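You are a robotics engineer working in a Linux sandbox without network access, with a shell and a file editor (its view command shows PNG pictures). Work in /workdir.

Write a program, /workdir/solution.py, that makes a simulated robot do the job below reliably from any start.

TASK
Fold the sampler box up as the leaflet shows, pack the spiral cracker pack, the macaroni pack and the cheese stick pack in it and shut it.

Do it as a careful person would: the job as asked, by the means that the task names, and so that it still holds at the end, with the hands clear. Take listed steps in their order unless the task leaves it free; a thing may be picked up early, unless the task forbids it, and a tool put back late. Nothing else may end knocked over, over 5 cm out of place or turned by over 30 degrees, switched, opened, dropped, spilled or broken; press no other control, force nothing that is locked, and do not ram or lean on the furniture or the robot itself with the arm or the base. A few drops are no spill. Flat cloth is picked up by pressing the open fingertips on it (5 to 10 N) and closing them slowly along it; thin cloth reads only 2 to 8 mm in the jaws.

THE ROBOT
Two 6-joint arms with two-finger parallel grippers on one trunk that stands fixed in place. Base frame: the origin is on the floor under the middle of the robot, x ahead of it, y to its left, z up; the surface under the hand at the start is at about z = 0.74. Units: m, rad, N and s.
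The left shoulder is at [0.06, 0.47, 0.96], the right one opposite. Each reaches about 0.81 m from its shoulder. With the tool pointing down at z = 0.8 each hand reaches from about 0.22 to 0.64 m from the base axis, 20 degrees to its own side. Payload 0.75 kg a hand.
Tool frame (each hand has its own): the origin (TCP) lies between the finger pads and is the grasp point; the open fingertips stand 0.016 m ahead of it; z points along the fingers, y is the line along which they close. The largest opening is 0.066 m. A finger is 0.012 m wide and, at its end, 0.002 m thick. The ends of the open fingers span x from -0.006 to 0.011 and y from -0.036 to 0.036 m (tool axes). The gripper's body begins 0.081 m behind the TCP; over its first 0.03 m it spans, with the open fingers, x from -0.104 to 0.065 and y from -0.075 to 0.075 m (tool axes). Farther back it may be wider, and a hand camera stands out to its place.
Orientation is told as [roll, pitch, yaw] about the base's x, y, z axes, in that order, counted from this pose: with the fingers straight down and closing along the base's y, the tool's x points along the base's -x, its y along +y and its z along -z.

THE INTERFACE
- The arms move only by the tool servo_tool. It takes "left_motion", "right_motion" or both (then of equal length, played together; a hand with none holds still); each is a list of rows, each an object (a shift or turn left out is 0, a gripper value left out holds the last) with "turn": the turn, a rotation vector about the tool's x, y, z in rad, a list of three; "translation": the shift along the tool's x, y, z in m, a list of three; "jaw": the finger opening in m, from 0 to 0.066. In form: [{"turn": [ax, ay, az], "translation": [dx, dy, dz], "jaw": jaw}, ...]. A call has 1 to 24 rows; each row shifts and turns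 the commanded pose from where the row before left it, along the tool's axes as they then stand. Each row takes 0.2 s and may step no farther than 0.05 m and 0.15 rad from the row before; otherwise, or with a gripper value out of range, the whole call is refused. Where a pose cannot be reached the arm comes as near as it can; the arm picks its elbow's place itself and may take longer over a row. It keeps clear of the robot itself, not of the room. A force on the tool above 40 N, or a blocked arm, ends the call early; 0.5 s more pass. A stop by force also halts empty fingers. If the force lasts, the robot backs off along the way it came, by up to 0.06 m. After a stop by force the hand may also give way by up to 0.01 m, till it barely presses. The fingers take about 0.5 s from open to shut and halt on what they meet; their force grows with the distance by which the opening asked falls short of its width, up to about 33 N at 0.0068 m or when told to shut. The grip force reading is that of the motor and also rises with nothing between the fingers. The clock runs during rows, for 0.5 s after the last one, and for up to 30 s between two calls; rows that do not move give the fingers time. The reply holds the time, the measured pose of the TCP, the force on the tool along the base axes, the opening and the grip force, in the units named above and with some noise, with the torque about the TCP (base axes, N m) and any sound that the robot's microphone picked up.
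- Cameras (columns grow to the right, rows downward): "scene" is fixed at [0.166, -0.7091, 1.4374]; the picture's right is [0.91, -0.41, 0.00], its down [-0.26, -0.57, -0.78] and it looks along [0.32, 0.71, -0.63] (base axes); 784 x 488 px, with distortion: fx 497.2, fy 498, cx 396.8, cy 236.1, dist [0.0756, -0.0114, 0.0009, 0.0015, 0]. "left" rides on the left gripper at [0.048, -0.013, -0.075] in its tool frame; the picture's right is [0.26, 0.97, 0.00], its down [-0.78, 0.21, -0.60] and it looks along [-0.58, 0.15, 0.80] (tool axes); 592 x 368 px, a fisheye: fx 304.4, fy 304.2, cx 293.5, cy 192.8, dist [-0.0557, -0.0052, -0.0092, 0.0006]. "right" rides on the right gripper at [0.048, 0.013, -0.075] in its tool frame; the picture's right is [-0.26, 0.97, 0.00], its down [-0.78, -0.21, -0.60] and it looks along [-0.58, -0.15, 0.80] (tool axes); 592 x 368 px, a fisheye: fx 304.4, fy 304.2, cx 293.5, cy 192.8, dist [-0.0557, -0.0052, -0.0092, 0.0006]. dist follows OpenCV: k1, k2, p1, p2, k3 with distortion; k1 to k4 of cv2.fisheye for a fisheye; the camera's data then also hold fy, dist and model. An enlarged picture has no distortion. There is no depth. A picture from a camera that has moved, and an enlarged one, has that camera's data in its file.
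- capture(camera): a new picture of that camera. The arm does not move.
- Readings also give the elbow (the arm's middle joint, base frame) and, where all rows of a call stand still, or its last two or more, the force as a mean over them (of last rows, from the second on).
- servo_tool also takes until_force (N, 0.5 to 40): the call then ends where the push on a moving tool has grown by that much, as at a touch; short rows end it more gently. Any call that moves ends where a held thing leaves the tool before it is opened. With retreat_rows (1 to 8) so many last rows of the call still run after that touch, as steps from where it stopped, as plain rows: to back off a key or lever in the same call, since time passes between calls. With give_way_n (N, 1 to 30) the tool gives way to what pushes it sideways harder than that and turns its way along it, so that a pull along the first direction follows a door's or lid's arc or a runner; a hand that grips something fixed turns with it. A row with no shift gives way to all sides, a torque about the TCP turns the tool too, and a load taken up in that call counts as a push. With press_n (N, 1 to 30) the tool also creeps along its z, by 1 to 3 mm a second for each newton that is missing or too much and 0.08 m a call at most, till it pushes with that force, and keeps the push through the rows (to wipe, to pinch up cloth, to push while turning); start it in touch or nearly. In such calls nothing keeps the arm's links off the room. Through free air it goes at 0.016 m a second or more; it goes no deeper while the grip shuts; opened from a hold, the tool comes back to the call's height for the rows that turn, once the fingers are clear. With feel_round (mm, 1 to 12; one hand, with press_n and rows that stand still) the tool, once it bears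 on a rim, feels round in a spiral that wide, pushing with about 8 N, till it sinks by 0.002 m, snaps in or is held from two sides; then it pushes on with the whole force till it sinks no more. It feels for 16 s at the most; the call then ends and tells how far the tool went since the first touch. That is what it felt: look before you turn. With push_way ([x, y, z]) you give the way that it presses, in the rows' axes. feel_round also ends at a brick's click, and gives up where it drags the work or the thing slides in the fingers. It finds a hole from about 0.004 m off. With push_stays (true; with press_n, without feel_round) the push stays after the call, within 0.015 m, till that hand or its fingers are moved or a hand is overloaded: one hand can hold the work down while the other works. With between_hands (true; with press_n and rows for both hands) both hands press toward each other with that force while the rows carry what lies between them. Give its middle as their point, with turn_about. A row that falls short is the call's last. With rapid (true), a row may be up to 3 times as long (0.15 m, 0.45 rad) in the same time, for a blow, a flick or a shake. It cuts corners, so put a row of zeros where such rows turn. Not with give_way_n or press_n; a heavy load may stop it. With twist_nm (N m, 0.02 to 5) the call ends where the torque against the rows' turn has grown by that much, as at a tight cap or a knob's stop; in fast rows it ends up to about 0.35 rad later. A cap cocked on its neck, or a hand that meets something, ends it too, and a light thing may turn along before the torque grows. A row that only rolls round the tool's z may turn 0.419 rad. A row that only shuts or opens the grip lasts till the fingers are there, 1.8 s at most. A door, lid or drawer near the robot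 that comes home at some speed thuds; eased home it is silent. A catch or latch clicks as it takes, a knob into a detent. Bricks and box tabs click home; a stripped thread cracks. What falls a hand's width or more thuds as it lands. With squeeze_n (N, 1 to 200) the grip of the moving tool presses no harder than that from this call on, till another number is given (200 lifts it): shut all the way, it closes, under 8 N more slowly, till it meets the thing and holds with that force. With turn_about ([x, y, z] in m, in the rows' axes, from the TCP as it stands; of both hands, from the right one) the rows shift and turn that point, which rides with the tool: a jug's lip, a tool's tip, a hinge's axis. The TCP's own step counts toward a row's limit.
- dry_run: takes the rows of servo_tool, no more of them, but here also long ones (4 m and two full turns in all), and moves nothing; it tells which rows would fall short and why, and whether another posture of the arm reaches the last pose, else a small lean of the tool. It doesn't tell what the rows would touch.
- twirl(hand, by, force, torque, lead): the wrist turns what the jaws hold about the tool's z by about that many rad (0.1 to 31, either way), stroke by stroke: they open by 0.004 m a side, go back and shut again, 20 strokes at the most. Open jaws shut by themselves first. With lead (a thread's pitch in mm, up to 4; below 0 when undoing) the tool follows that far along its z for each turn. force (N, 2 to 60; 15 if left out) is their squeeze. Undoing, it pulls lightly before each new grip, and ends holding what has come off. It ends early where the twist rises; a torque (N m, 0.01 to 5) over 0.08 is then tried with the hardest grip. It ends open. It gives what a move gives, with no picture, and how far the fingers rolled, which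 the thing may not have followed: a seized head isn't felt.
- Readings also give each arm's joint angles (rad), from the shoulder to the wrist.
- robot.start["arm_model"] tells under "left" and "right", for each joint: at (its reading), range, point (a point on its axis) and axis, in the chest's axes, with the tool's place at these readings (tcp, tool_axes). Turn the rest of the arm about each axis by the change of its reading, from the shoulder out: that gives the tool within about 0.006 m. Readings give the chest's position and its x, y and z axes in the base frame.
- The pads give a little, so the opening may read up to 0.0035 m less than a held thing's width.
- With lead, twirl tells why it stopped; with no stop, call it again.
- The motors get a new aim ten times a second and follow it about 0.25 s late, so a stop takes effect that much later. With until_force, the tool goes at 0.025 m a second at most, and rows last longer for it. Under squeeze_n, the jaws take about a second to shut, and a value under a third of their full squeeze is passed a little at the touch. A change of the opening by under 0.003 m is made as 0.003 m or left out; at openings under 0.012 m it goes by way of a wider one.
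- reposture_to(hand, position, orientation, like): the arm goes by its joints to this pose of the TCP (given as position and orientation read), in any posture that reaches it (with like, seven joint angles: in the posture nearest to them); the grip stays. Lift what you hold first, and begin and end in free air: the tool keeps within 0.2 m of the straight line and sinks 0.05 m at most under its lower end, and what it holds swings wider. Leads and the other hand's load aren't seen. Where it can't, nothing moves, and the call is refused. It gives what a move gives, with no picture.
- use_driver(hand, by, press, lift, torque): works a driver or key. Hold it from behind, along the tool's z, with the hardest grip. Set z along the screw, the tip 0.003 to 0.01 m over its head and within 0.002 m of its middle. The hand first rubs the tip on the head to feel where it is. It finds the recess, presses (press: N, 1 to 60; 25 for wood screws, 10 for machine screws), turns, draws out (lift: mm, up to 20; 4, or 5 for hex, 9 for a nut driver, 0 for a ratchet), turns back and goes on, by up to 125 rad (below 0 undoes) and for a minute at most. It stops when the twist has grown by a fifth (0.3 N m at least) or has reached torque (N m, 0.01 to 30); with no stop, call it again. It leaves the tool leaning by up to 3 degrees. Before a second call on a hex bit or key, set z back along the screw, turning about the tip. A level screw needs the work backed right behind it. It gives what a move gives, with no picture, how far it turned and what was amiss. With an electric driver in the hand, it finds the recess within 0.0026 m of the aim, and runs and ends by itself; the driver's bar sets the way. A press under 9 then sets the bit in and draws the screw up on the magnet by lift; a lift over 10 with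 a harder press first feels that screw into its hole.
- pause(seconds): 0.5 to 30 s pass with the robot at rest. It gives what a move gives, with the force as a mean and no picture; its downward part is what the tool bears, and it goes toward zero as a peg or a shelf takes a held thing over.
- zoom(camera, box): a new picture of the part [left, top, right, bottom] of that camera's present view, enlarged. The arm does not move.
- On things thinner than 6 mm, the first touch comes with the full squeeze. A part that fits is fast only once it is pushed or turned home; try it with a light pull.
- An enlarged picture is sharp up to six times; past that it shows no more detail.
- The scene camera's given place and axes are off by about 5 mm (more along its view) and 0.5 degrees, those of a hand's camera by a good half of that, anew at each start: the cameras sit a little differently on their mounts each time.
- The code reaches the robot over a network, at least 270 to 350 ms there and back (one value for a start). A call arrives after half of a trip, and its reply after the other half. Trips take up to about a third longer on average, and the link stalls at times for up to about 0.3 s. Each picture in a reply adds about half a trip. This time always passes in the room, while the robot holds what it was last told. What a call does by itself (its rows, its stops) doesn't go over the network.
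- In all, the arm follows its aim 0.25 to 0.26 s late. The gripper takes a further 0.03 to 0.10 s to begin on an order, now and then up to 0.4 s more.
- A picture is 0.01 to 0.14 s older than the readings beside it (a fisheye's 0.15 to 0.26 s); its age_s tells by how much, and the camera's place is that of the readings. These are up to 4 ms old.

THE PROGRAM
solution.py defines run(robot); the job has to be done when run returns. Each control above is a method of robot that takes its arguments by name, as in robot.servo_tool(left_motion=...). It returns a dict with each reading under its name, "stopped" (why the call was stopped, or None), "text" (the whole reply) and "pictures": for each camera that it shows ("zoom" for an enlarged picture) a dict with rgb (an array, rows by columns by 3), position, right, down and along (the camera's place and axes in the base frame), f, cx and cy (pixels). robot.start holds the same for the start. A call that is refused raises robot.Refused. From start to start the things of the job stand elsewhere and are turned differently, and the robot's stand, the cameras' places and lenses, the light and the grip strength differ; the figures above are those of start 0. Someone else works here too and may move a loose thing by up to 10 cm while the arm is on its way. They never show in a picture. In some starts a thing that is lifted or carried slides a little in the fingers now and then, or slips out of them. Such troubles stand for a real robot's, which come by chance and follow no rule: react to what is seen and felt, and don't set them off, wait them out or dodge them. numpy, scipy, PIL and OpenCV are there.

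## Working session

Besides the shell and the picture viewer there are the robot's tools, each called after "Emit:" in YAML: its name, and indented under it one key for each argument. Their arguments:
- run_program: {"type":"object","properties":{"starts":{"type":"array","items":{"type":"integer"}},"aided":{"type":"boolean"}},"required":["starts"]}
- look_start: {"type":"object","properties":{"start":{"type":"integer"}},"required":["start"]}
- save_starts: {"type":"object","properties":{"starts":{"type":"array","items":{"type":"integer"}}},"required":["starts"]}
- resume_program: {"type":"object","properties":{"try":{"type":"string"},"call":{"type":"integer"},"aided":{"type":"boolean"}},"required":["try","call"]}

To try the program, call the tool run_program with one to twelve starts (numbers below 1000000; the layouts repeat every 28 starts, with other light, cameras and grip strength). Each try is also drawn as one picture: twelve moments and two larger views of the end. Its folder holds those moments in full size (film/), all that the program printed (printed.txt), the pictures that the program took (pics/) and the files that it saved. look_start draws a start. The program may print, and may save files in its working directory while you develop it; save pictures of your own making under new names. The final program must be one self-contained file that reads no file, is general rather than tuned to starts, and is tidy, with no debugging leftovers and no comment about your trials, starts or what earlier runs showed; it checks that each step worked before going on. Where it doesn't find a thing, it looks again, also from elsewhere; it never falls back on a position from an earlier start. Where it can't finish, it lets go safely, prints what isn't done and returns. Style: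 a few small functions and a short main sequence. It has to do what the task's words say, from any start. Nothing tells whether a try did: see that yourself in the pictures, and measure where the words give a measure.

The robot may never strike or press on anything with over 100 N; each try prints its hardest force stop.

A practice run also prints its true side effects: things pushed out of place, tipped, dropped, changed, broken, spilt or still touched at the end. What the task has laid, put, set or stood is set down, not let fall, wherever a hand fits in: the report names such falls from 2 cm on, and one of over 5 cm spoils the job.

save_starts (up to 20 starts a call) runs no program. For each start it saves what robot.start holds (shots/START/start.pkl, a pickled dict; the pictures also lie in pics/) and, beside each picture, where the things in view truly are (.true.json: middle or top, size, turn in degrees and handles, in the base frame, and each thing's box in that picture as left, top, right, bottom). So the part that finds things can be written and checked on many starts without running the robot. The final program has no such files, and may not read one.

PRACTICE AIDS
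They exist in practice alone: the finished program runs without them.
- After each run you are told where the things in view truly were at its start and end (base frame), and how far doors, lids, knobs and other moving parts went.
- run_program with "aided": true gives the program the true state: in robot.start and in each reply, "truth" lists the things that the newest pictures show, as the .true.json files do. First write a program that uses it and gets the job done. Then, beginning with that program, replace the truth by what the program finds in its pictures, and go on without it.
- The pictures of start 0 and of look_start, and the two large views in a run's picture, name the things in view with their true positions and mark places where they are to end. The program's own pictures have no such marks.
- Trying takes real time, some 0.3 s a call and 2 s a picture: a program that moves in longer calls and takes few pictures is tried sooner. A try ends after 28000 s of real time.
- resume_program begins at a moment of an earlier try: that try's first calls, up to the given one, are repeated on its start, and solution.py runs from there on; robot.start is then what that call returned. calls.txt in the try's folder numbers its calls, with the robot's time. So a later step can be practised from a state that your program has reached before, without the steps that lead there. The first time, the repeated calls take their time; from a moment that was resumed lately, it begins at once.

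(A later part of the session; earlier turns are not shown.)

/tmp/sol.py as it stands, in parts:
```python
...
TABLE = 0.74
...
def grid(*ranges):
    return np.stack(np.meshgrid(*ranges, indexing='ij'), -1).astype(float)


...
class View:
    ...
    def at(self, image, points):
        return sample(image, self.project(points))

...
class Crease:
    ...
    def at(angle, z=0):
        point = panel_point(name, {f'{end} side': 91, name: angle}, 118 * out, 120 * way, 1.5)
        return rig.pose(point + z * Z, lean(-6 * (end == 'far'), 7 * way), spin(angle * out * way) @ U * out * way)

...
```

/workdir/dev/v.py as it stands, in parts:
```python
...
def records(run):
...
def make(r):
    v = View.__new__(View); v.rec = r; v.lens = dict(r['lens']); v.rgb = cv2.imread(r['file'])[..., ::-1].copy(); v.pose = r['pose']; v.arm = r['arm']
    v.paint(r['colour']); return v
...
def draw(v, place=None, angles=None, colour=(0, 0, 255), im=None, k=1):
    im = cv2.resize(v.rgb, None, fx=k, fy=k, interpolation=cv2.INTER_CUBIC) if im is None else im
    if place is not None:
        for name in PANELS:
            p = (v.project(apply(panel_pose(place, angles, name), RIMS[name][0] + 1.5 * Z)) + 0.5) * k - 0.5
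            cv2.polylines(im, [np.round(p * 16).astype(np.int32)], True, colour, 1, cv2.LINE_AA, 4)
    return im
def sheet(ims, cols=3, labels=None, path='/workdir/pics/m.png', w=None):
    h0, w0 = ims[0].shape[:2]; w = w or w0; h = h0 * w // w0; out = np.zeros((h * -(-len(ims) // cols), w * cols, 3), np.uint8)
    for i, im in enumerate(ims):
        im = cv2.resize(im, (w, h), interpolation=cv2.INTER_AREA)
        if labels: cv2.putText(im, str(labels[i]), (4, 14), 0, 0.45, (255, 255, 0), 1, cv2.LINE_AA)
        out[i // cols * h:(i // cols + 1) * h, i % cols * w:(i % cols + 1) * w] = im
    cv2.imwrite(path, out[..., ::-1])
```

```bash
cd /workdir && for s in 1 24; do echo == $s; grep -v FAIL runs/062_start$s/log.txt | cut -c1-170 | head -48; grep -c FAIL runs/062_start$s/log.txt; done
```

```text
== 1
0 find the blank @0 t=0 real=0  (476,129,-15.7)
  gauge [ 4.3 -2.5 -0.1] edge 0.312 [-0.75  0.61] [ 0.658 -0.248  0.16 ]
1 find the packs @46 t=113 real=117  (480,127,-15.9)
2 fold the far side up @62 t=150 real=154  (480,127,-16.0)
3 fold the near side up @142 t=311 real=251 F=95 Ff=-44 Fb=-44 (387,39,-0.7)
4 fold the far front ear in @188 t=412 real=311 F=95 N=95 Ff=-44 Nf=-42 Fb=-44 Nb=-42 (411,35,-0.1)
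5 fold the near front ear in @219 t=495 real=360 F=92 N=95 Ff=93 Nf=-42 Fb=-44 Nb=-42 (385,34,0.1)
6 fold the far back ear in @230 t=532 real=385 F=92 Ff=93 Nf=93 Fb=-44 Nb=-42 back=-1 lid=1 (385,34,0.2)
7 fold the near back ear in @250 t=581 real=417 F=92 N=92 Ff=93 Nf=93 Fb=95 Nb=-42 (386,35,0.2)
8 raise the front wall @261 t=616 real=445 F=92 N=92 Ff=93 Nf=93 Fb=95 Nb=92 inner=1 (386,35,0.2)
9 roll the inner wall over @299 t=691 real=497 F=92 N=92 Nf=93 Fb=95 Nb=92 top=2 inner=30 (386,34,0.1)
10 fold the back wall and the flap @326 t=746 real=535 F=92 N=92 Ff=90 Nf=90 Fb=95 Nb=92 front=90 top=93 inner=86 (386,37,-0.5)
11 fold the far wing in @364 t=821 real=587 F=92 N=92 Ff=90 Nf=90 Fb=95 Nb=92 front=90 top=93 inner=86 back=3 flap=57 (386,36,-0.5)
12 fold the near wing in @399 t=882 real=629 F=92 N=92 Fb=95 Nb=92 top=93 inner=86 back=3 Fw=93 flap=57 (388,34,-1.5)
13 put the spiral cracker pack in @443 t=970 real=681 F=92 N=92 Fb=95 Nb=93 top=93 inner=86 back=1 Fw=93 Nw=92 flap=57 (411,34,-0.9)
14 put the macaroni pack in @471 t=1030 real=715 F=91 N=92 Ff=90 Nf=90 Fb=95 Nb=92 front=90 top=93 inner=86 back=1 Nw=92 (411,34,-0.8)
15 put the cheese stick pack in @510 t=1100 real=755 F=91 N=92 Ff=90 Nf=90 Fb=95 Nb=92 front=90 top=93 inner=86 back=1 Nw=92 (411,34,-0.8)
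16 raise the lid @536 t=1158 real=786 F=91 N=92 Ff=90 Nf=90 Fb=95 Nb=92 front=90 top=93 inner=86 back=1 Nw=92 (411,34,-0.8)
  pack 594 macaro find_pack:931 err [ 13.2 -13.7 -28. ] -0.4 0.76
  pack 596 macaro pick_up:1162 err [  7.2  -8.6 -28. ] 2.6 0.71
  pack 610 macaro find_pack:931 err [  8.6   3.  -29. ] -1.4 0.77
  TROUBLE 623 the box cannot be made out inspect:851<locate:858<drag:1015<bring_box:1035<raise_lid:1464 | F=92 N=90 Fb=94 Nb=91 inner=88 back=6 lid=-2 Fw=93 Nw=92 flap=56
  fit 629 inspect:846<<module> 4.4 m31 t0.000 err [ 497.4 -519.9   16.4] F=93?/92 N=115?/90 Ff=90?/90 Nf=34?/- Fb=96?/94 Nb=93?/91 front=90?/- inner=90?/- back=2/6 Fw=93?
  fit 631 inspect:842<<module> 1.8 m42 t0.034 err [ 523.7 -551.5   12.7] F=84/92 N=115/- Ff=90?/- Nf=35/- Fb=96?/94 Nb=93?/91 front=90?/- inner=90?/- Fw=93?/93 flap=58?/5
  fit 633 inspect:842<<module> 1.7 m59 t0.016 err [ 523.4 -537.8   13.3] F=84/92 Ff=90?/- Fb=96?/94 Nb=93?/91 front=90?/- inner=90?/- Fw=93?/93 flap=57?/56
  fit 635 inspect:842<<module> 1.6 m76 t0.017 err [ 511.4 -552.3   13.3] Ff=90?/- Fb=96?/94 Nb=93?/91 front=90?/- inner=90?/- Fw=93?/93 flap=57?/56
  fit 655 inspect:842<<module> 2.7 m22 t0.007 err [ 571.2 -534.6   16.5] F=85/92 N=114?/- Ff=90?/- Nf=33/- Fb=96?/94 Nb=93?/91 front=-4/- inner=90?/- back=67/6 Fw=91?/93 
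  fit 657 inspect:842<<module> 2.3 m23 t0.005 err [ 547.7 -567.2   14.8] N=114?/- Ff=90?/- Fb=96?/94 Nb=93?/91 inner=90?/- back=67/6 Fw=89?/93 Nw=82/92 flap=57?/56
STOPPED 668 the box cannot be made out
30
== 24
0 find the blank @0 t=0 real=0  (348,19,-33.8)
  gauge [ 2.2  0.2 -0.3] edge 0.21 [-0.8   0.58] [ 0.542 -0.196  0.116]
1 find the packs @44 t=98 real=100  (350,19,-34.0)
2 fold the far side up @58 t=128 real=134  (350,19,-34.1)
3 fold the near side up @126 t=271 real=230 F=96 Ff=-44 Fb=-44 (358,40,-1.6)
4 fold the far front ear in @194 t=411 real=312 F=95 N=95 Ff=-44 Nf=-43 Fb=-44 Nb=-43 (395,36,-0.8)
5 fold the near front ear in @225 t=493 real=362 F=92 N=95 Ff=93 Nf=-43 Fb=-44 Nb=-43 front=1 back=-1 lid=1 (384,34,-0.3)
6 fold the far back ear in @236 t=530 real=386 F=92 Ff=93 Nf=94 Fb=-44 Nb=-43 back=-1 (382,35,0.3)
7 fold the near back ear in @256 t=578 real=419 F=92 N=92 Ff=92 Nf=94 Fb=94 Nb=-43 (382,35,0.2)
8 raise the front wall @267 t=613 real=445 F=92 N=92 Ff=92 Nf=94 Fb=94 Nb=93 inner=1 (382,35,0.1)
9 roll the inner wall over @304 t=686 real=496 F=92 N=92 Nf=94 Fb=94 Nb=93 top=2 inner=30 (383,35,0.1)
10 fold the back wall and the flap @331 t=740 real=535 F=92 N=92 Ff=90 Nf=90 Fb=94 Nb=93 front=90 top=95 inner=86 (386,36,1.0)
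11 fold the far wing in @369 t=814 real=586 F=92 N=92 Ff=90 Nf=90 Fb=94 Nb=93 front=90 top=93 inner=86 back=3 flap=57 (386,36,1.1)
12 fold the near wing in @432 t=930 real=662 F=92 N=91 Fb=96 Nb=93 top=93 inner=86 Fw=93 flap=56 (362,33,-0.9)
13 put the spiral cracker pack in @475 t=1015 real=715 F=92 N=91 Fb=97 Nb=96 top=93 inner=87 Fw=93 Nw=93 flap=56 (395,35,-0.3)
  pack 501 macaro find_pack:931 err [ -2.2 -10.4   0. ] -18.7 0.65
14 put the macaroni pack in @501 t=1069 real=746 F=92 N=91 Ff=90 Nf=90 Fb=94 Nb=93 front=90 top=92 inner=87 (395,35,-0.3)
15 put the cheese stick pack in @524 t=1111 real=771 F=92 N=91 Ff=90 Nf=90 Fb=94 Nb=93 front=90 top=92 inner=87 Nw=93 (395,35,-0.3)
  fit 545 inspect:842<locate 0.3 m221 t0.038 err [ 0.4 -1.   0. ] F=92/92 N=91/91 Ff=80/90 Nf=90?/- Fb=88?/94 Nb=2/93 front=89/90 inner=90?/87 back=1/0 Fw=92/93 Nw=92/- f
  fit 557 inspect:842<put_in 0.3 m421 t0.021 err [ 0.2 -0.5  0. ] F=91/92 N=89/91 Ff=81/90 Nf=90?/90 Fb=92/94 Nb=62/93 front=89/90 inner=90?/87 back=1/0 Fw=92/- Nw=93/93 
16 raise the lid @561 t=1192 real=821 F=92 N=91 Ff=90 Nf=90 Fb=94 Nb=93 front=90 top=92 inner=87 (395,35,-0.3)
  fit 580 inspect:842<check 0.3 m196 t0.005 err [-0.4 -0.7  0.4] Ff=81/90 Nb=62/93 inner=90?/87 back=11/11
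  TROUBLE 580 the back wall stands at 11 degrees check:866<raise_lid:1482 | F=92 N=91 Ff=90 Nf=90 Fb=94 Nb=93 front=90 top=92 inner=87 back=11 Nw=92
  fit 588 inspect:842<<module> 0.7 m120 t0.016 err [-1.2 -0.8 -0.1] Ff=81/90 Nb=62/93 inner=90?/87
  fit 604 inspect:842<check 0.4 m187 t0.005 err [-0.7 -0.4 -0.1] Ff=81/90 Nb=62/93 inner=90?/87 back=19/-
17 shut the lid @604 t=1287 real=886 F=92 N=91 Ff=90 Nf=90 Fb=94 Nb=93 front=90 top=92 inner=87 Nw=90 flap=56 (395,34,-0.4)
  fit 628 inspect:842<check 0.5 m143 t0.027 err [-3.3 -1.4 -0.2] Ff=81/90 inner=90?/88 back=80/- lid=84/93 flap=33?/87
  TROUBLE 628 the lid stands at 84 degrees check:866<shut_lid:1520 | F=92 N=91 Ff=90 Nf=90 front=90 top=91 inner=88 lid=93 Fw=92 Nw=90 flap=87
  fit 653 inspect:842<<module> 3.6 m62 t0.000 err [-277.3 -377.9    0.7] F=95/- N=93?/91 Ff=-1/- Nf=87?/- Fb=93?/90 Nb=63?/90 front=87?/- inner=90?/- back=97/88 lid=83?/9
  fit 655 inspect:842<<module> 3.0 m60 t0.000 err [-277.5 -375.9    0.7] N=93?/91 Nf=87?/- Fb=93?/90 Nb=63?/90 front=87?/- inner=90?/- back=97/88 lid=83/93 Fw=92?/- Nw=93
STOPPED 671 the box cannot be made out
35
```

```bash
cd /workdir && cat > dev/t20.py <<'E'
import sys; sys.path.insert(0,'/workdir/dev')
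from v import *
ims=[];lab=[]
for a in sys.argv[2:]:
    run,n=a.split(':'); R=records(run); r=min(R,key=lambda r:abs(r['n']-int(n))); v=make(r)
    im=draw(v,r['t_place'] if r['t_place'] is not None else r['place'],r['t_angles']); ims.append(im); lab.append(f"{run} {r['n']} {r['who'][:30]}")
    m=np.dstack([v.card,v.table,v.table*0])*255; ims.append((0.3*v.rgb+0.7*m).astype(np.uint8)); lab.append('')
sheet(ims,int(sys.argv[1]),lab,w=480)
E
python3 dev/t20.py 4 062_start24:545 062_start24:557 062_start24:628 062_start24:636; grep FAIL runs/062_start24/log.txt | cut -c1-130 | head -5
```

```text
  fit 539 locate:857<carry FAIL m65 t0.071 err [-2.  -1.5  0.1] 
  fit 541 inspect:842<locate FAIL m131 t0.064 err [-1.6 -1.7  0.1] 
  fit 541 inspect:846<locate FAIL m131 t0.064 err [-3.1 -3.2  0.3] 
  fit 543 inspect:842<locate FAIL m261 t0.060 err [-3.1 -3.2  0.3] F=90?/92 N=89?/91 Ff=90?/90 Nf=90?/90 Fb=95?/94 Nb=94?/93 front
  fit 543 inspect:846<locate FAIL m146 t0.053 err [-3.1  0.8  0.3] F=90?/92 N=89?/91 Ff=90?/90 Nf=90?/90 Fb=95?/94 Nb=94?/93 front
```

View /workdir/pics/m.png

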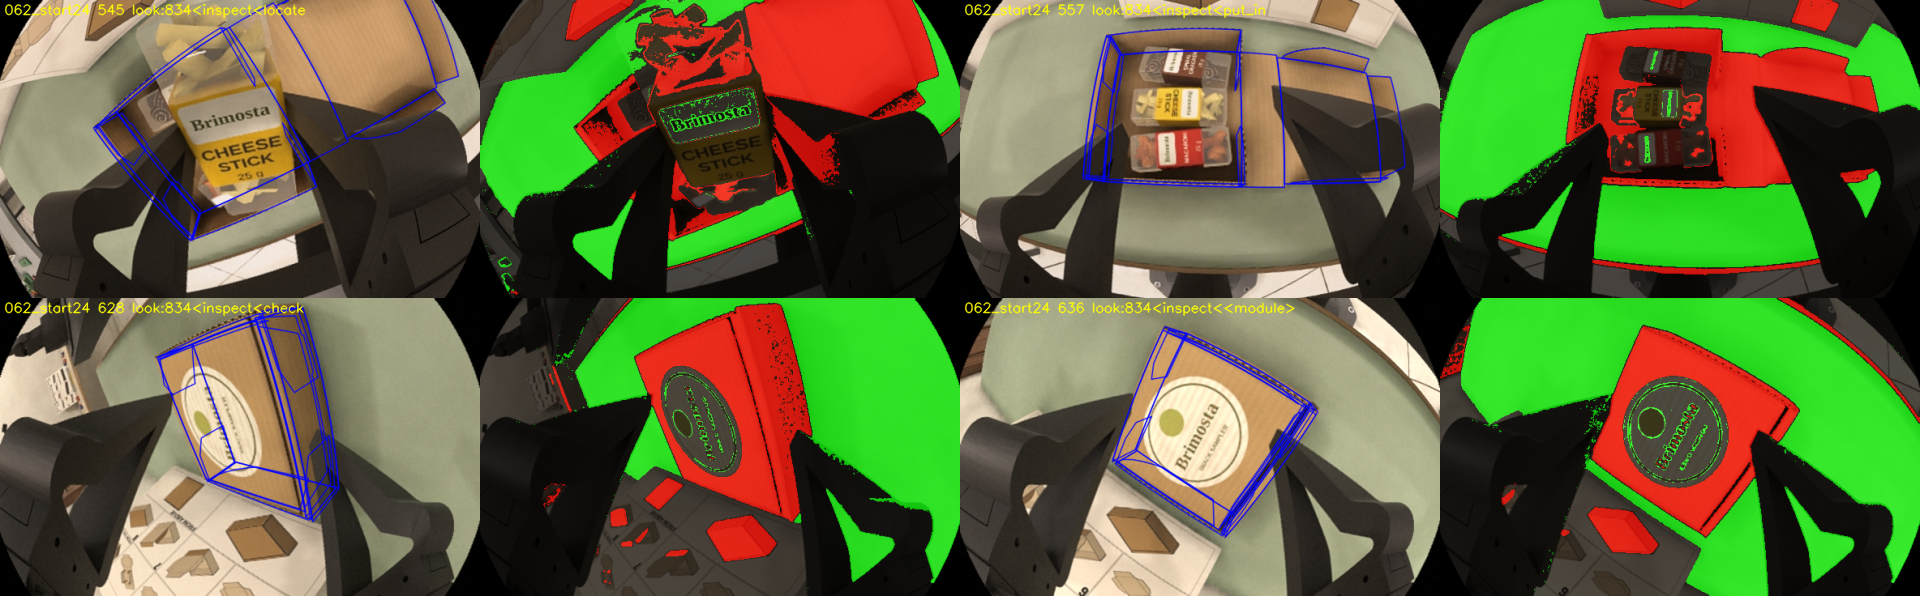

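```bash
cd /workdir && grep -v FAIL runs/062_start27/log.txt | cut -c1-150 | sed -n '10,18p'; n=$(grep -n TROUBLE runs/062_start27/moves.txt | sed -n 2p | cut -d: -f1); sed -n "$((n-12)),$((n+9))p" runs/062_start27/moves.txt | sed -E 's/ [FN][fb]?=[0-9-]+//g' | cut -c1-190
```

```text
8 raise the front wall @243 t=574 real=414 F=92 N=92 Ff=93 Nf=93 Fb=93 Nb=93 front=-2 inner=1 (389,35,1.3)
9 roll the inner wall over @279 t=646 real=462 F=92 N=92 Nf=91 Fb=92 Nb=93 top=2 inner=32 (389,35,1.1)
  fit 303 inspect:842<check 1.1 m45 t0.014 err [1.  8.4 2.6] Nb=93?/93 front=97/90
  TROUBLE 303 the front wall stands at 97 degrees check:866<roll_front_over:1417 | F=89 N=92 Ff=90 Nf=90 Fb=92 Nb=93 front=90 top=84 inner=95
  fit 308 inspect:842<<module> 0.8 m104 t0.000 err [ 1.1  6.3 -0.1] Nb=84?/93 front=96/90
  TROUBLE 350 stopped in row 3 (left hand): the force on the tool passed its limit at 40 N (the readings are from after the stop); the commanded pose 
  ! 357 lift:948<park time_s: 791.2 left_position: [0.294, 0.4269, 1.0148] left_orientation: [0.04, -0.002, -0.063] left_ft_force: [3.1, -0.9, : thud 
  ! 358 travel:382<park time_s: 796.6 left_position: [0.2936, 0.4272, 1.0145] left_orientation: [0.04, -0.002, -0.063] left_ft_force: [2.4, -1.8 : thu
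  fit 364 inspect:846<<module> 1.3 m31 t0.000 err [ 531.6 -528.5    8.8] F=90?/- N=94/- Ff=90?/- Nf=90?/- Fb=93?/- Nb=66?/- front=51?/- top=35?/- inne
339 settle:392<press r[-56 73 60] e[-1 -1 -4] F[0 3 -3] w0.0 g26 | front=90 top=95 inner=86 (383,29,-8.1) 
340 bear:960<press r[-57 65 41] e[-2 -9 -16] F[-0 1 2] w0.0 g26 | front=90 top=95 inner=86 (384,30,-8.0) 
341 bear:965<press r[-54 57 26] e[1 -16 -31] F[1 1 7] w0.0 g26 | front=90 top=95 inner=86 (384,30,-8.1) 
342 bear:965<press r[-49 52 17] e[6 -21 -40] F[3 3 15] w0.0 g25 | front=90 top=95 inner=86 (384,30,-8.6) 
343 press_tabs_home:1366<<genexpr> l[46 81 13] e[4 3 4] F[6 -4 13] w8.8 g7 | front=90 top=94 inner=86 (384,30,-8.5) 
344 bear:960<press_tabs_home r[-53 57 26] e[2 -17 -31] F[1 -3 12] w0.0 g26 | front=90 top=94 inner=86 (381,33,-8.2) 
345 bear:965<press_tabs_home r[-47 51 16] e[8 -22 -41] F[4 6 16] w0.0 g25 | front=90 top=94 inner=86 (380,33,-7.9) 
346 bear:965<press_tabs_home r[-45 47 5] e[10 -27 -52] F[4 7 22] w0.0 g25 | front=90 top=94 inner=87 (380,33,-7.5) 
347 bear:965<press_tabs_home r[-46 46 1] e[9 -28 -56] F[5 7 25] w0.0 g26 | front=90 top=93 inner=87 (380,33,-7.3) 
348 press_tabs_home:1368<<genexpr> r[-46 43 -2] e[9 -31 -59] F[5 1 32] w0.0 g26 | front=90 top=93 inner=88 (379,32,-7.1) 
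349 press_tabs_home:1370<<genexpr> l[40 83 16] e[-3 5 7] F[-3 1 33] w8.8 g9 | front=90 top=93 inner=88 (379,32,-7.3) 
350 press_tabs_home:1370<<genexpr> l[39 83 16] e[0 0 0] F[-7 4 38] w8.8 g16 | front=90 top=92 inner=88 (378,32,-7.5) 
  TROUBLE 350 stopped in row 3 (left hand): the force on the tool passed its limit at 40 N (the readings are from after the stop); the commanded pose is now the measured one press_tabs_home:
351 withdraw:1528<<module> l[40 83 16] e[1 0 -0] F[1 -0 0] w28.7 g0 | front=89 top=90 inner=89 (377,31,-8.4) 
352 withdraw:1529<<module> l[47 84 52] e[1 2 -3] F[-1 -1 -3] w28.7 g0 | front=89 top=90 inner=89 (377,31,-8.4) 
353 lift:948<park l[47 87 90] e[0 3 -5] F[-1 -0 -3] w28.7 g0 | front=89 top=90 inner=89 (377,31,-8.4) 
354 travel:382<park l[-145 376 260] e[-3 1 -0] F[4 -1 1] w28.7 g0 | front=89 top=90 inner=89 (377,31,-8.4) 
355 withdraw:1528<<module> r[-46 43 -1] e[0 0 0] F[-1 -3 2] w20.1 g0 | front=90 top=90 inner=89 back=-2 lid=-1 (325,106,-56.1) 
356 withdraw:1529<<module> r[-60 31 31] e[-1 0 -4] F[1 8 -3] w19.9 g0 | front=89 top=90 inner=89 back=-2 lid=-1 (337,94,-46.1) 
357 lift:948<park r[-61 29 90] e[-1 -2 -5] F[-0 -0 -4] w20.1 g0 |  (291,159,-82.9) : thud stops so far: 1, the ha
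  ! 357 lift:948<park time_s: 791.2 left_position: [0.294, 0.4269, 1.0148] left_orientation: [0.04, -0.002, -0.063] left_ft_force: [3.1, -0.9, : thud stops so far: 1, the ha
358 travel:382<park r[-2 -452 256] e[-2 1 -4] F[3 2 1] w20.1 g0 |  (371,358,18.1) : thud stops so far: 1, the ha
```

```bash
cd /workdir && grep -v FAIL runs/062_start11/log.txt | cut -c1-150 | head -30; grep -B2 -m2 "TROUBLE" runs/062_start11/moves.txt | sed -E 's/ [FN][fb]?=[0-9-]+//g' | cut -c1-190
```

```text
0 find the blank @0 t=0 real=0  (332,138,-14.4)
  gauge [-1.4  0.2  0.1] edge 0.208 [-0.8   0.72] [ 0.542 -0.164  0.256]
1 find the packs @43 t=102 real=104  (331,138,-14.3)
  pack 56 spiral find_pack:931 err [ -26.6 -958.9    0. ] -15.1 0.66
2 fold the far side up @71 t=170 real=165  (331,138,-14.3)
  pack 90 spiral find_pack:931 err [ -35.2 -965.     0. ] -24.6 0.63
  TROUBLE 97 stopped in row 4 (left hand): the force on the tool passed its limit at 40 N (the readings are from after the stop); the commanded pose i
  TROUBLE 113 stopped in row 5 (left hand): the force on the tool passed its limit at 40 N (the readings are from after the stop); the commanded pose 
  fit 151 locate:857<break_in 1.0 m46 t0.001 err [ 1.3  3.6 -0.1] F=8/9
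3 fold the near side up @172 t=392 real=289 F=95 Ff=-43 Fb=-43 (359,45,-2.4)
4 fold the far front ear in @221 t=496 real=351 F=95 N=95 Ff=-43 Nf=-43 Fb=-43 Nb=-43 (398,36,-1.0)
5 fold the near front ear in @251 t=580 real=402 F=92 N=94 Ff=96 Nf=-43 Fb=-43 Nb=-43 back=-1 lid=1 (385,35,-0.3)
  fit 262 inspect:842<check 0.8 m83 t0.000 err [0.3 1.7 0.1] Ff=100/93 Nf=92/93
6 fold the far back ear in @262 t=617 real=429 F=92 Ff=93 Nf=93 Fb=-43 Nb=-43 back=-1 lid=1 (385,35,-0.3)
  fit 282 inspect:842<check 0.4 m128 t0.000 err [-1.1  0.9  0.2] Ff=100/93 Fb=93/93
7 fold the near back ear in @282 t=667 real=464 F=92 N=92 Ff=93 Nf=93 Fb=93 Nb=-43 front=-2 inner=1 (385,35,-0.4)
  fit 293 inspect:842<check 0.7 m67 t0.000 err [-0.9 -0.4 -0.3] Ff=100/93 Nb=93?/94
8 raise the front wall @293 t=703 real=491 F=92 N=92 Ff=93 Nf=93 Fb=93 Nb=94 front=-1 (385,35,-0.3)
9 roll the inner wall over @329 t=777 real=542 F=92 N=92 Nf=93 Fb=92 Nb=94 top=2 inner=30 (385,35,-0.4)
10 fold the back wall and the flap @352 t=828 real=578 F=92 N=92 Ff=90 Nf=90 Fb=92 Nb=94 front=90 top=95 inner=86 (386,36,-0.3)
11 fold the far wing in @391 t=905 real=631 F=91 N=91 Ff=90 Nf=90 Fb=92 Nb=94 front=90 top=93 inner=86 back=3 flap=57 (385,37,-0.5)
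12 fold the near wing in @434 t=994 real=687 F=92 N=91 Fb=96 Nb=95 top=93 inner=86 Fw=93 flap=56 (367,33,-2.2)
13 put the spiral cracker pack in @480 t=1085 real=741 F=92 N=91 Fb=98 Nb=94 top=93 inner=87 Fw=93 Nw=93 flap=56 (399,32,-1.9)
  pack 486 spiral find_pack:931 err [   64.5 -1047.1     0. ] -63.1 0.56
  pack 497 spiral find_pack:931 err [  63.7 -971.1    0. ] -75.1 0.66
  pack 499 spiral pick_up:1162 err [  131.6 -1059.      0. ] -89.1 0.71
  TROUBLE 500 there is no way to move the spiral cracker pack set_aside:1227<put_in:1271 | Ff=90 Nf=90 front=90 top=93 inner=87 Fw=93 flap=56
  pack 514 spiral find_pack:931 err [  62.  -971.6    0. ] -70.1 0.64
  pack 519 cheese find_pack:931 err [ 0.8 25.1  0. ] -85.1 0.61
  pack 525 spiral find_pack:931 err [  68.3 -976.1    0. ] -73.6 0.64
96 drag:1017<bring_box l[-0 162 4] e[-0 2 0] F[0 1 24] w0.0 g23 r[49 -203 3] e[-1 -3 -1] F[-1 1 16] w0.0 g26 |  (331,138,-14.3) 
97 drag:1019<bring_box l[6 155 5] e[0 0 0] F[3 -1 0] w9.9 g0 r[57 -212 2] e[0 0 0] F[1 -3 4] w0.0 g25 |  (336,128,-14.0) 
  TROUBLE 97 stopped in row 4 (left hand): the force on the tool passed its limit at 40 N (the readings are from after the stop); the commanded pose is now the measured one drag:1019<bring_b
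--
112 drag:1017<bring_box l[-2 160 4] e[-2 -0 0] F[-1 -1 22] w0.0 g23 r[44 -199 3] e[-6 1 -1] F[-1 -1 20] w0.0 g24 |  (339,130,-15.1) 
113 drag:1019<bring_box l[1 151 5] e[0 0 0] F[1 -0 0] w0.0 g0 r[57 -209 3] e[0 0 0] F[1 -5 5] w0.0 g24 |  (344,121,-13.8) 
  TROUBLE 113 stopped in row 5 (left hand): the force on the tool passed its limit at 40 N (the readings are from after the stop); the commanded pose is now the measured one drag:1019<bring_
```

```bash
cd /workdir && python3 dev/t20.py 4 062_start27:303 062_start27:308 062_start11:56 062_start11:499; grep -E "^(29[0-9]|30[0-3]) " runs/062_start27/moves.txt | sed -E 's/ [FN][fb]?=[0-9-]+//g' | cut -c1-170
```

```text
290 settle:392<press r[-52 68 62] e[3 -2 -2] F[3 8 -2] w0.0 g26 | front=91 top=56 inner=123 back=-1 (389,34,0.5) 
291 settle:392<press r[-56 70 64] e[-1 -1 -0] F[-0 1 -4] w0.0 g26 | front=91 top=56 inner=123 back=-1 (389,34,0.7) 
292 bear:960<press r[-57 70 55] e[-2 -1 -2] F[1 0 10] w0.0 g26 | front=91 top=57 inner=122 back=-1 (389,34,0.4) 
293 bear:965<press r[-58 70 55] e[-3 -1 -2] F[-0 2 19] w0.0 g25 | front=90 top=58 inner=121 back=-1 (389,33,0.5) 
294 press_tabs_home:1366<<genexpr> l[49 73 33] e[0 0 -0] F[1 -2 9] w8.8 g7 | front=90 top=67 inner=112 back=-2 (389,34,0.5) 
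295 bear:960<press_tabs_home r[-57 70 54] e[-2 -1 -3] F[0 3 24] w0.0 g25 | front=90 top=68 inner=112 back=-1 (389,35,0.8) 
296 press_tabs_home:1368<<genexpr> r[-66 70 46] e[-11 -1 -11] F[-2 1 29] w0.0 g26 | front=90 top=70 inner=110 (388,35,3.0) 
297 press_tabs_home:1370<<genexpr> l[45 74 25] e[-4 1 -8] F[3 -4 16] w9.2 g10 | front=90 top=82 inner=98 (388,35,2.9) : click, click
298 press_tabs_home:1374<<genexpr> l[37 74 28] e[-8 -0 3] F[-1 -2 1] w65.5 g0 | front=90 top=85 inner=95 (377,26,-7.8) 
299 press_tabs_home:1375<<genexpr> r[-85 32 138] e[1 -3 4] F[3 6 -1] w0.0 g26 | front=90 top=84 inner=95 (378,26,-9.4) 
300 travel:382<park r[-100 -452 262] e[-4 4 2] F[3 2 2] w0.0 g26 | front=90 top=84 inner=95 (378,26,-9.5) 
301 lift:948<look l[43 77 93] e[1 2 -2] F[-0 0 -3] w66.0 g0 | front=90 top=84 inner=95 (378,26,-9.6) 
302 travel:382<look l[3 29 128] e[1 2 1] F[-7 7 -0] w66.0 g0 | front=90 top=84 inner=95 (378,26,-9.5) 
```

View /workdir/pics/m.png

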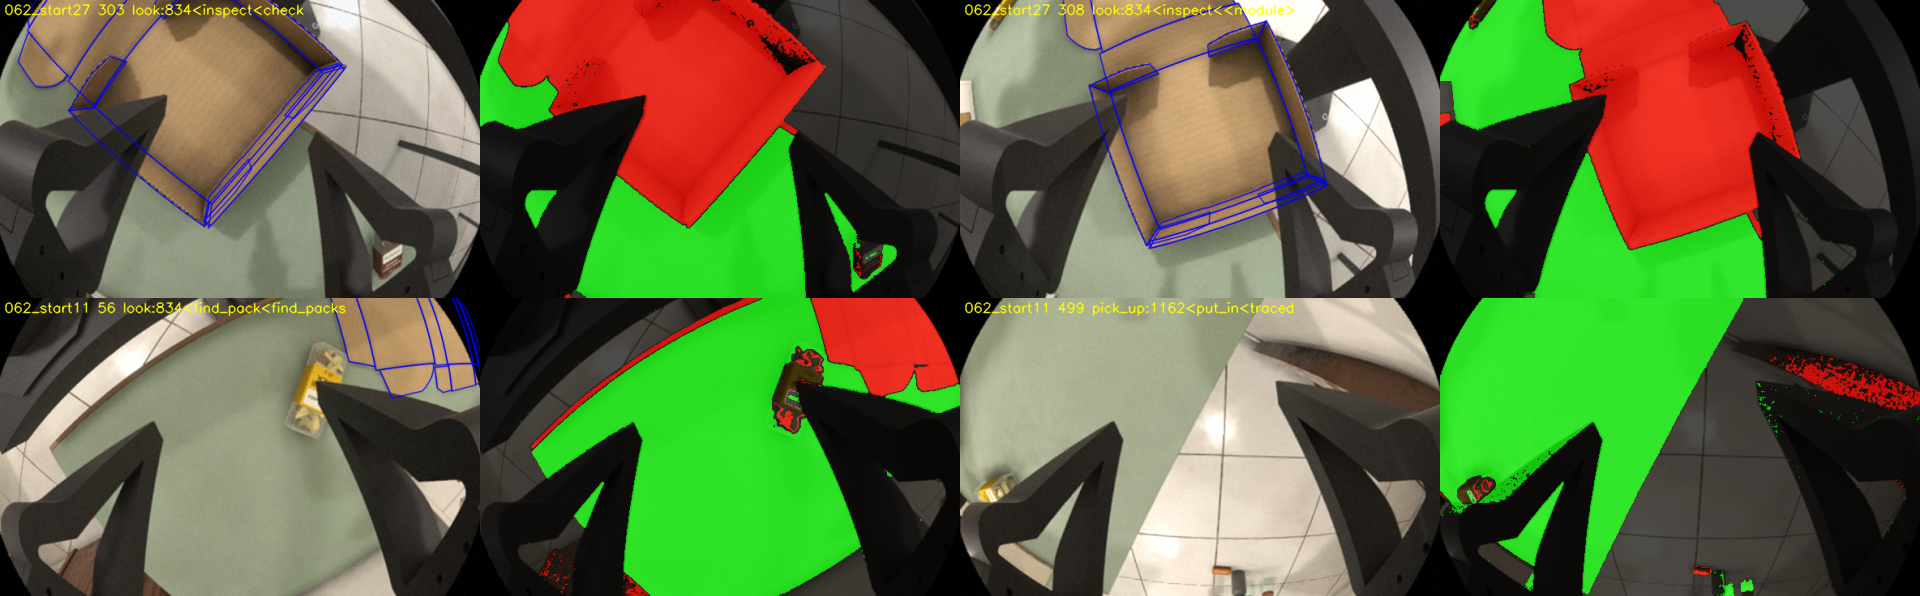

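```bash
cd /workdir && cat > dev/t21.py <<'E'
import sys; sys.path.insert(0,'/workdir/dev')
from v import *
ims=[];lab=[]
for run in sys.argv[1:]:
    R=[r for r in records(run) if r['step']=='find the blank' and r['arm']][2:]; views=[make(r) for r in R]
    xs, ys = np.arange(0.1, 0.95, 0.002), np.arange(-0.8, 0.8, 0.002)
    cells = grid(xs, ys, [TABLE])[:, :, 0]
    t=sum(v.at(v.table,cells) for v in views); c=sum(v.at(v.card,cells) for v in views)
    o=sum(v.at(((v.bright>0.5)*(1-v.card-v.table)).astype(np.float32),cells) for v in views)
    im=np.dstack([np.minimum(c,3),np.minimum(t,3),np.minimum(o,3)])[::-1,::-1]*85
    ims.append(np.ascontiguousarray(im.astype(np.uint8))); lab.append(run+' '+str(np.round(records(run)[-1]['room'][1],2)))
sheet(ims,2,lab)
E
python3 dev/t21.py 062_start11 062_start24 062_start1/ 062_start27 2>&1 | tail -3 || true; ls -d runs/062*
```

```text
    d = glob.glob(f'/workdir/runs/{run}*')[0]; R = pickle.load(open(d + '/views.pkl', 'rb'))
                                                               ~~~~^^^^^^^^^^^^^^^^^^^^^^^^
NotADirectoryError: [Errno 20] Not a directory: '/workdir/runs/062_start1/log.txt/views.pkl'
runs/062_start1
runs/062_start11
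runs/062_start24
runs/062_start27
```

```bash
cd /workdir && sed -i "s|d = glob.glob(f'/workdir/runs/{run}\*')\[0\]|d = sorted(glob.glob(f'/workdir/runs/{run}*'))[0]|" dev/v.py && python3 dev/t21.py 062_start11 062_start24 062_start1 062_start27 2>&1 | tail -3
```

```text
(no output)
```

View /workdir/pics/m.png

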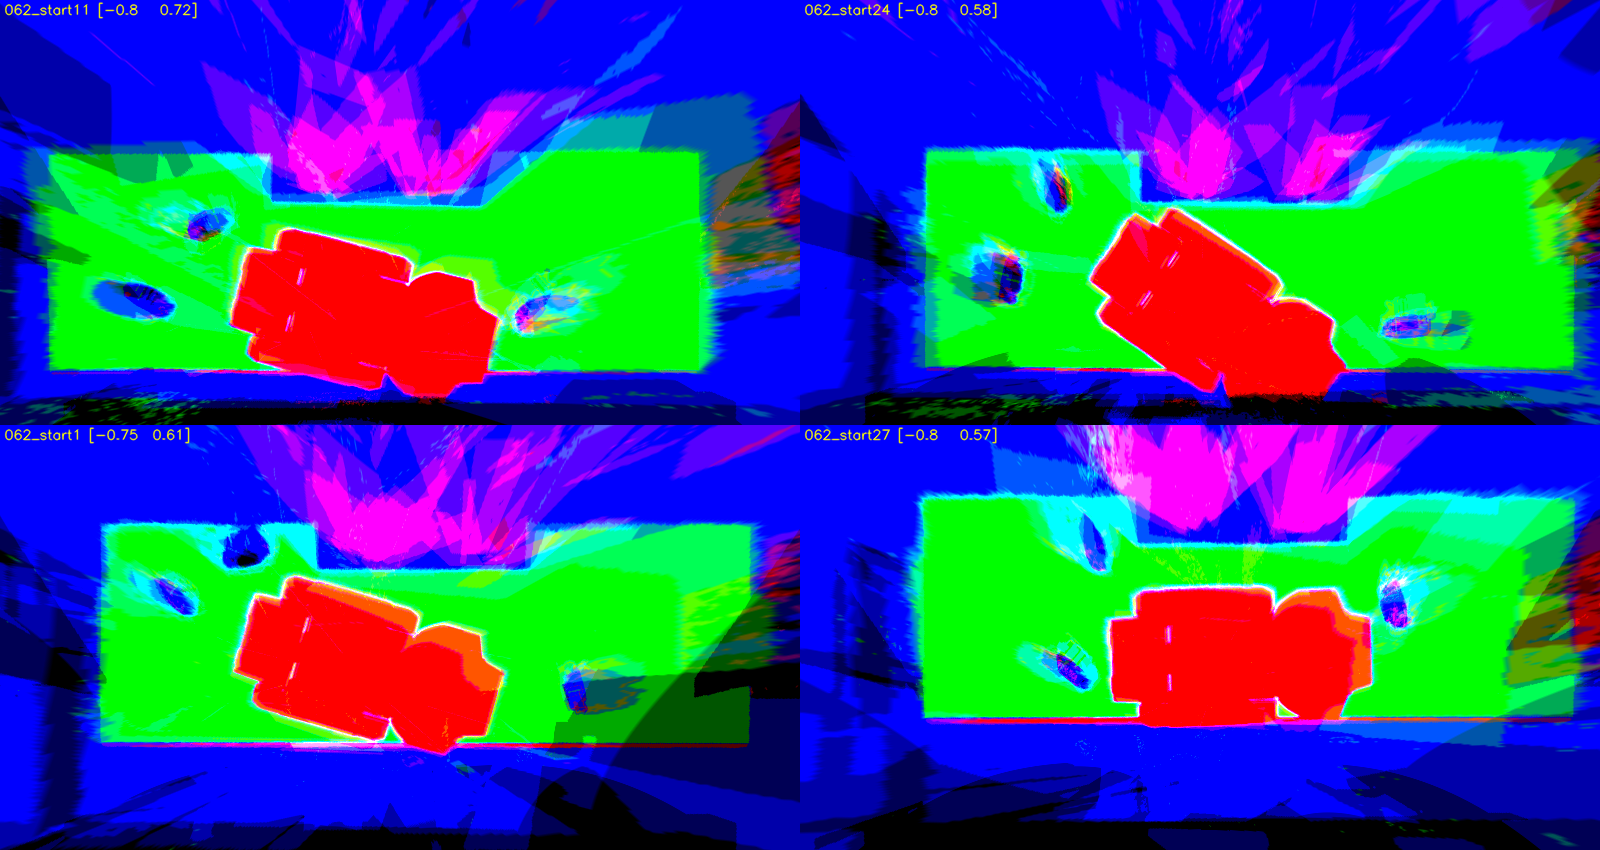

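```bash
cd /workdir && for s in 1 11 24 27; do grep -E "drag:101[79]" runs/062_start$s/moves.txt | grep -v TROUBLE | sed -E 's/ [A-Za-z]+=[0-9-]+//g;s/drag:[0-9]+<bring_box//;s/ w[0-9.]+ g[0-9]+//g' | cut -c1-120 | paste - - | sed -E 's/\t[0-9]+ / => /;s/ [lr]\[[^]]*\]//g' | cut -c1-200; done
```

```text
87  e[0 1 -1] F[-5 1 21] e[-1 -4 -4] F[1 1 14] |  (480,127,-15.8)  =>  e[6 15 -1] F[8 9 15] e[1 -10 -3] F[-0 0 16] |  (403,58,-4.1) 
97  e[-1 0 -1] F[-2 -1 22] e[-1 -2 -3] F[1 -0 14] |  (403,58,-4.1)  =>  e[5 8 -1] F[9 5 12] e[-1 -4 -3] F[1 5 14] |  (388,39,-1.1) 
149  e[-2 3 -1] F[-0 0 19] e[-3 -2 -2] F[-1 1 14] | (387,39,-0.8)  =>  e[2 2 -0] F[-8 3 14] e[0 -2 -3] F[-8 -1 11] | (410,34,-0.1) 
195  e[-6 -1 -1] F[-1 -1 14] e[-4 2 -2] F[3 1 14] | (411,35,-0.1)  =>  e[-4 1 -1] F[8 -1 11] e[-4 0 -2] F[8 1 11] | (386,35,0.2) 
406  e[-1 -2 -0] F[-0 -2 18] e[0 -1 -2] F[1 0 15] | (389,33,-1.9)  =>  e[1 -2 -1] F[-11 5 20] e[-1 -1 -3] F[-9 -3 16] | (411,33,-1.1) 
96  e[-0 2 0] F[0 1 24] e[-1 -3 -1] F[-1 1 16] |  (331,138,-14.3)  =>  e[0 0 0] F[3 -1 0] e[0 0 0] F[1 -3 4] |  (336,128,-14.0) 
112  e[-2 -0 0] F[-1 -1 22] e[-6 1 -1] F[-1 -1 20] |  (339,130,-15.1)  =>  e[0 0 0] F[1 -0 0] e[0 0 0] F[1 -5 5] |  (344,121,-13.8) 
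128  e[-2 2 0] F[-1 1 23] e[-8 3 -0] F[-0 1 20] |  (347,122,-14.7)  =>  e[6 5 1] F[1 6 19] e[-14 6 -1] F[-3 8 10] |  (360,44,-2.9) 
179  e[-0 -1 1] F[-0 -0 16] e[-6 1 -0] F[-1 -1 14] | (359,45,-2.4)  =>  e[5 0 1] F[-7 3 14] e[-5 2 -1] F[-9 -1 14] | (396,36,-0.9) 
228  e[-0 -1 1] F[1 -2 16] e[-1 1 -1] F[0 -1 17] | (398,36,-0.9)  =>  e[1 1 1] F[8 -0 11] e[-2 0 -1] F[8 2 12] | (385,35,-0.4) 
398  e[-5 0 1] F[-1 1 18] e[0 -1 -1] F[3 3 11] | (385,37,-0.5)  =>  e[2 2 1] F[8 -1 15] e[-2 -3 -1] F[8 3 10] | (367,34,-1.7) 
441  e[-4 -3 2] F[-3 2 19] e[-1 -0 -1] F[0 0 17] | (367,32,-2.2)  =>  e[1 -2 0] F[-8 3 18] e[-4 -0 -1] F[-11 -4 18] | (398,33,-2.0) 
63  e[-1 -1 1] F[0 -0 20] e[-2 -2 -1] F[1 2 15] |  (350,19,-34.0)  =>  e[-4 4 1] F[5 3 16] e[-9 -1 -1] F[-8 -11 21] |  (357,41,-7.0) 
73  e[-2 -1 -0] F[-0 -0 22] e[-4 -1 -1] F[1 1 17] |  (358,41,-7.0)  =>  e[1 4 0] F[8 3 13] e[-5 3 -1] F[-9 -2 17] |  (359,39,-2.1) 
151  e[2 1 0] F[0 1 18] e[-3 -3 -2] F[2 1 13] | (358,40,-1.6)  =>  e[6 1 0] F[-7 2 13] e[-2 -1 -2] F[-9 -2 14] | (393,36,-0.7) 
201  e[-1 -3 1] F[-0 -1 20] e[0 -1 -2] F[-1 -1 18] | (395,36,-0.8)  =>  e[-1 -1 0] F[8 -0 13] e[-0 -2 -1] F[8 4 13] | (385,34,-0.3) 
376  e[1 -1 1] F[2 -2 19] e[-1 -1 -2] F[1 -0 16] | (386,35,1.1)  =>  e[1 2 1] F[8 0 15] e[-1 -4 -1] F[9 2 10] | (362,33,-0.0) 
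439  e[-3 0 0] F[-0 -1 15] e[-1 -2 -1] F[1 1 15] | (362,33,-0.9)  =>  e[1 -1 1] F[-9 4 16] e[1 -0 -1] F[-11 -5 19] | (394,35,-0.3) 
73  e[-0 1 -0] F[2 1 18] e[-2 2 -1] F[-3 -2 20] |  (483,-15,2.0)  =>  e[-0 3 -0] F[7 -2 15] e[6 -8 -1] F[10 -3 14] |  (397,25,1.0) 
83  e[0 1 0] F[1 -2 18] e[-2 0 -1] F[1 -1 21] |  (397,26,1.0)  =>  e[-5 3 -0] F[7 -4 11] e[-1 -3 -1] F[9 -2 13] |  (382,33,0.8) 
132  e[-4 1 -1] F[-2 0 20] e[-1 0 -1] F[2 0 15] | (380,34,1.5)  =>  e[-3 0 -1] F[-11 3 20] e[3 -1 -1] F[-11 -4 17] | (456,34,0.3) 
178  e[-2 -3 -1] F[2 -2 19] e[-4 1 -1] F[-4 -3 20] | (457,35,0.5)  =>  e[-2 1 -0] F[9 -1 14] e[-3 -5 -1] F[10 1 14] | (389,35,1.3) 
```

```bash
cd /workdir && grep gauge runs/062_*/log.txt; ls shots/27 shots/27/pics 2>/dev/null | head; cat dev/fake2.py | head -60
```

```text
runs/062_start1/log.txt:  gauge [ 4.3 -2.5 -0.1] edge 0.312 [-0.75  0.61] [ 0.658 -0.248  0.16 ]
runs/062_start11/log.txt:  gauge [-1.4  0.2  0.1] edge 0.208 [-0.8   0.72] [ 0.542 -0.164  0.256]
runs/062_start24/log.txt:  gauge [ 2.2  0.2 -0.3] edge 0.21 [-0.8   0.58] [ 0.542 -0.196  0.116]
runs/062_start27/log.txt:  gauge [ 5.6 -0.2  0.1] edge 0.36 [-0.8   0.57] [ 0.716 -0.272  0.12 ]
shots/27:
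pics
start.pkl

shots/27/pics:
000_left.json
000_left.png
000_left.true.json
000_right.json
000_right.png
# offline kinematic check of src/*.py: python3 dev/fake2.py [-v] [-x X] starts...
import sys,os,glob,json,pickle,time,traceback
import numpy as np
src=''.join(open(f).read() for f in sorted(glob.glob('/workdir/src/[0-9]_*.py')))
G={'__name__':'sol'}; exec(compile(src,'sol','exec'),G); globals().update({k:v for k,v in G.items() if not k.startswith('__')})
VERB='-v' in sys.argv
def truth(s):
    T={}
    for f in glob.glob(f'/workdir/shots/{s}/pics/*.true.json'):
        d=json.load(open(f)); d=d if isinstance(d,list) else d.get('things',d)
        for t in d: T[t['name']]=t
    return T
S={}
def caller():
    f=sys._getframe(2); names=[]
    while f:
        if f.f_code.co_filename=='sol' and f.f_code.co_name not in('go','play','persist','run'): names.append(f.f_code.co_name+(':%d'%f.f_lineno if not names else ''))
        f=f.f_back
    return '<'.join(names[:3])
def play(rig,plans,**kw):
    rows={}
    for arm,plan in plans.items():
        starts=[arm.sent]+[q for q,_ in plan]
        rows[arm]=[(p,j) for st,(q,j) in zip(starts,plan) for p in arm.between(st,q)]
    n=max(map(len,rows.values())); st={}; who=caller()
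    def note(k,v): st[k]=min(st.get(k,9),v)
    things=rig.things() if who.startswith('travel') and rig.place is not None else None
    for i in range(n):
        for arm,pl in rows.items():
            q,j=pl[min(i,len(pl)-1)]; arm.q=arm.sent=q
            if j is not None: arm.width=max(j,3)
        if rig.leaflet is None or (i%2 and i<n-1): continue
        for arm in rows:
            q=arm.q if (i<n-1 and not np.any(arm.push)) else arm.aim; h=arm.name[0]
            note(h+'lim',np.minimum(q-arm.limits[0],arm.limits[1]-q).min()+0.05); note(h+'q4',q[4]); note(h+'elbow',q[2])
            hand,fore,dist=arm.body(q,arm.width); oh,of,od=arm.other.body(arm.other.aim if arm.other not in rows or np.any(arm.other.push) else arm.other.q,arm.other.width)
            note(h+'room',min(S['room'](hand).min(),S['room'](fore).min()-0.04)); note(h+'plat',np.maximum(hand[:,0]-0.185,hand[:,2]-0.84).min())
            note(h+'hands',min(dist(oh),od(hand))); note(h+'arms',min(dist(of)-.035,od(fore)-.035,np.linalg.norm(fore[:,None]-of,axis=2).min()-.07))
            note(h+'body',hand[:120,2].min()-0.74)
            if things is not None: note(h+'things',dist(things))
    for arm in rows:
        arm.q=arm.aim; arm.reading=arm.forward(arm.q)[0]; arm.force=-arm.push*1.5; arm.grip=5
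        if arm.width<4 and 'close_on' in who and 'pick_up' in who: arm.width=37
        if arm.width<4 and who.startswith('roll_front'): arm.width=10
    rig.clicks+=1; S['t']+=0.2*n+0.9*((n+23)//24); S['calls']+=(n+23)//24
    lim={'lim':0.08,'q4':0.25,'elbow':0.3,'hands':0.008,'arms':0.01,'plat':0.008,'room':0.012,'body':0.005,'things':0.008}
    bad={k:round(float(v),3) for k,v in st.items() if v<lim[k[1:]]}
    if bad or VERB: print('   ',S['step'],'|',who,*([f'{a.name[0]}{np.round(a.q,2)}' for a in rows] if VERB else []),*[f'{k}={v}' for k,v in bad.items()])
class FView:
    def __init__(s,rig,arm=None):
        s.arm=arm; S['pics']+=1; S['t']+=0.5
        if arm: 
            m=axes(unit(vec(-0.58,0.15*arm.side,0.8)),vec(0.26*arm.side,0.97,0)); s.pose=arm.tip()@rigid(vec(0.048,-0.013*arm.side,-0.075-TIP),m)
def f_fit_box(rig,views,spread): return 0.001
def f_fit_pack(rig,view,name):
    if name in rig.packs and name in S['moved']: S['packs'][name]=rig.packs[name]
    T=S['packs'][name]; p=apply(np.linalg.inv(view.pose),T[:3,3])
    return T if p[2]>0 and np.hypot(p[0],p[1])/p[2]<0.9 else None
def f_survey(rig):
    t=S['truth']; b=t['sampler box']; rig.place=vec(*b['centre'][:2],np.radians((b['yaw']+360)%360-180))
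```

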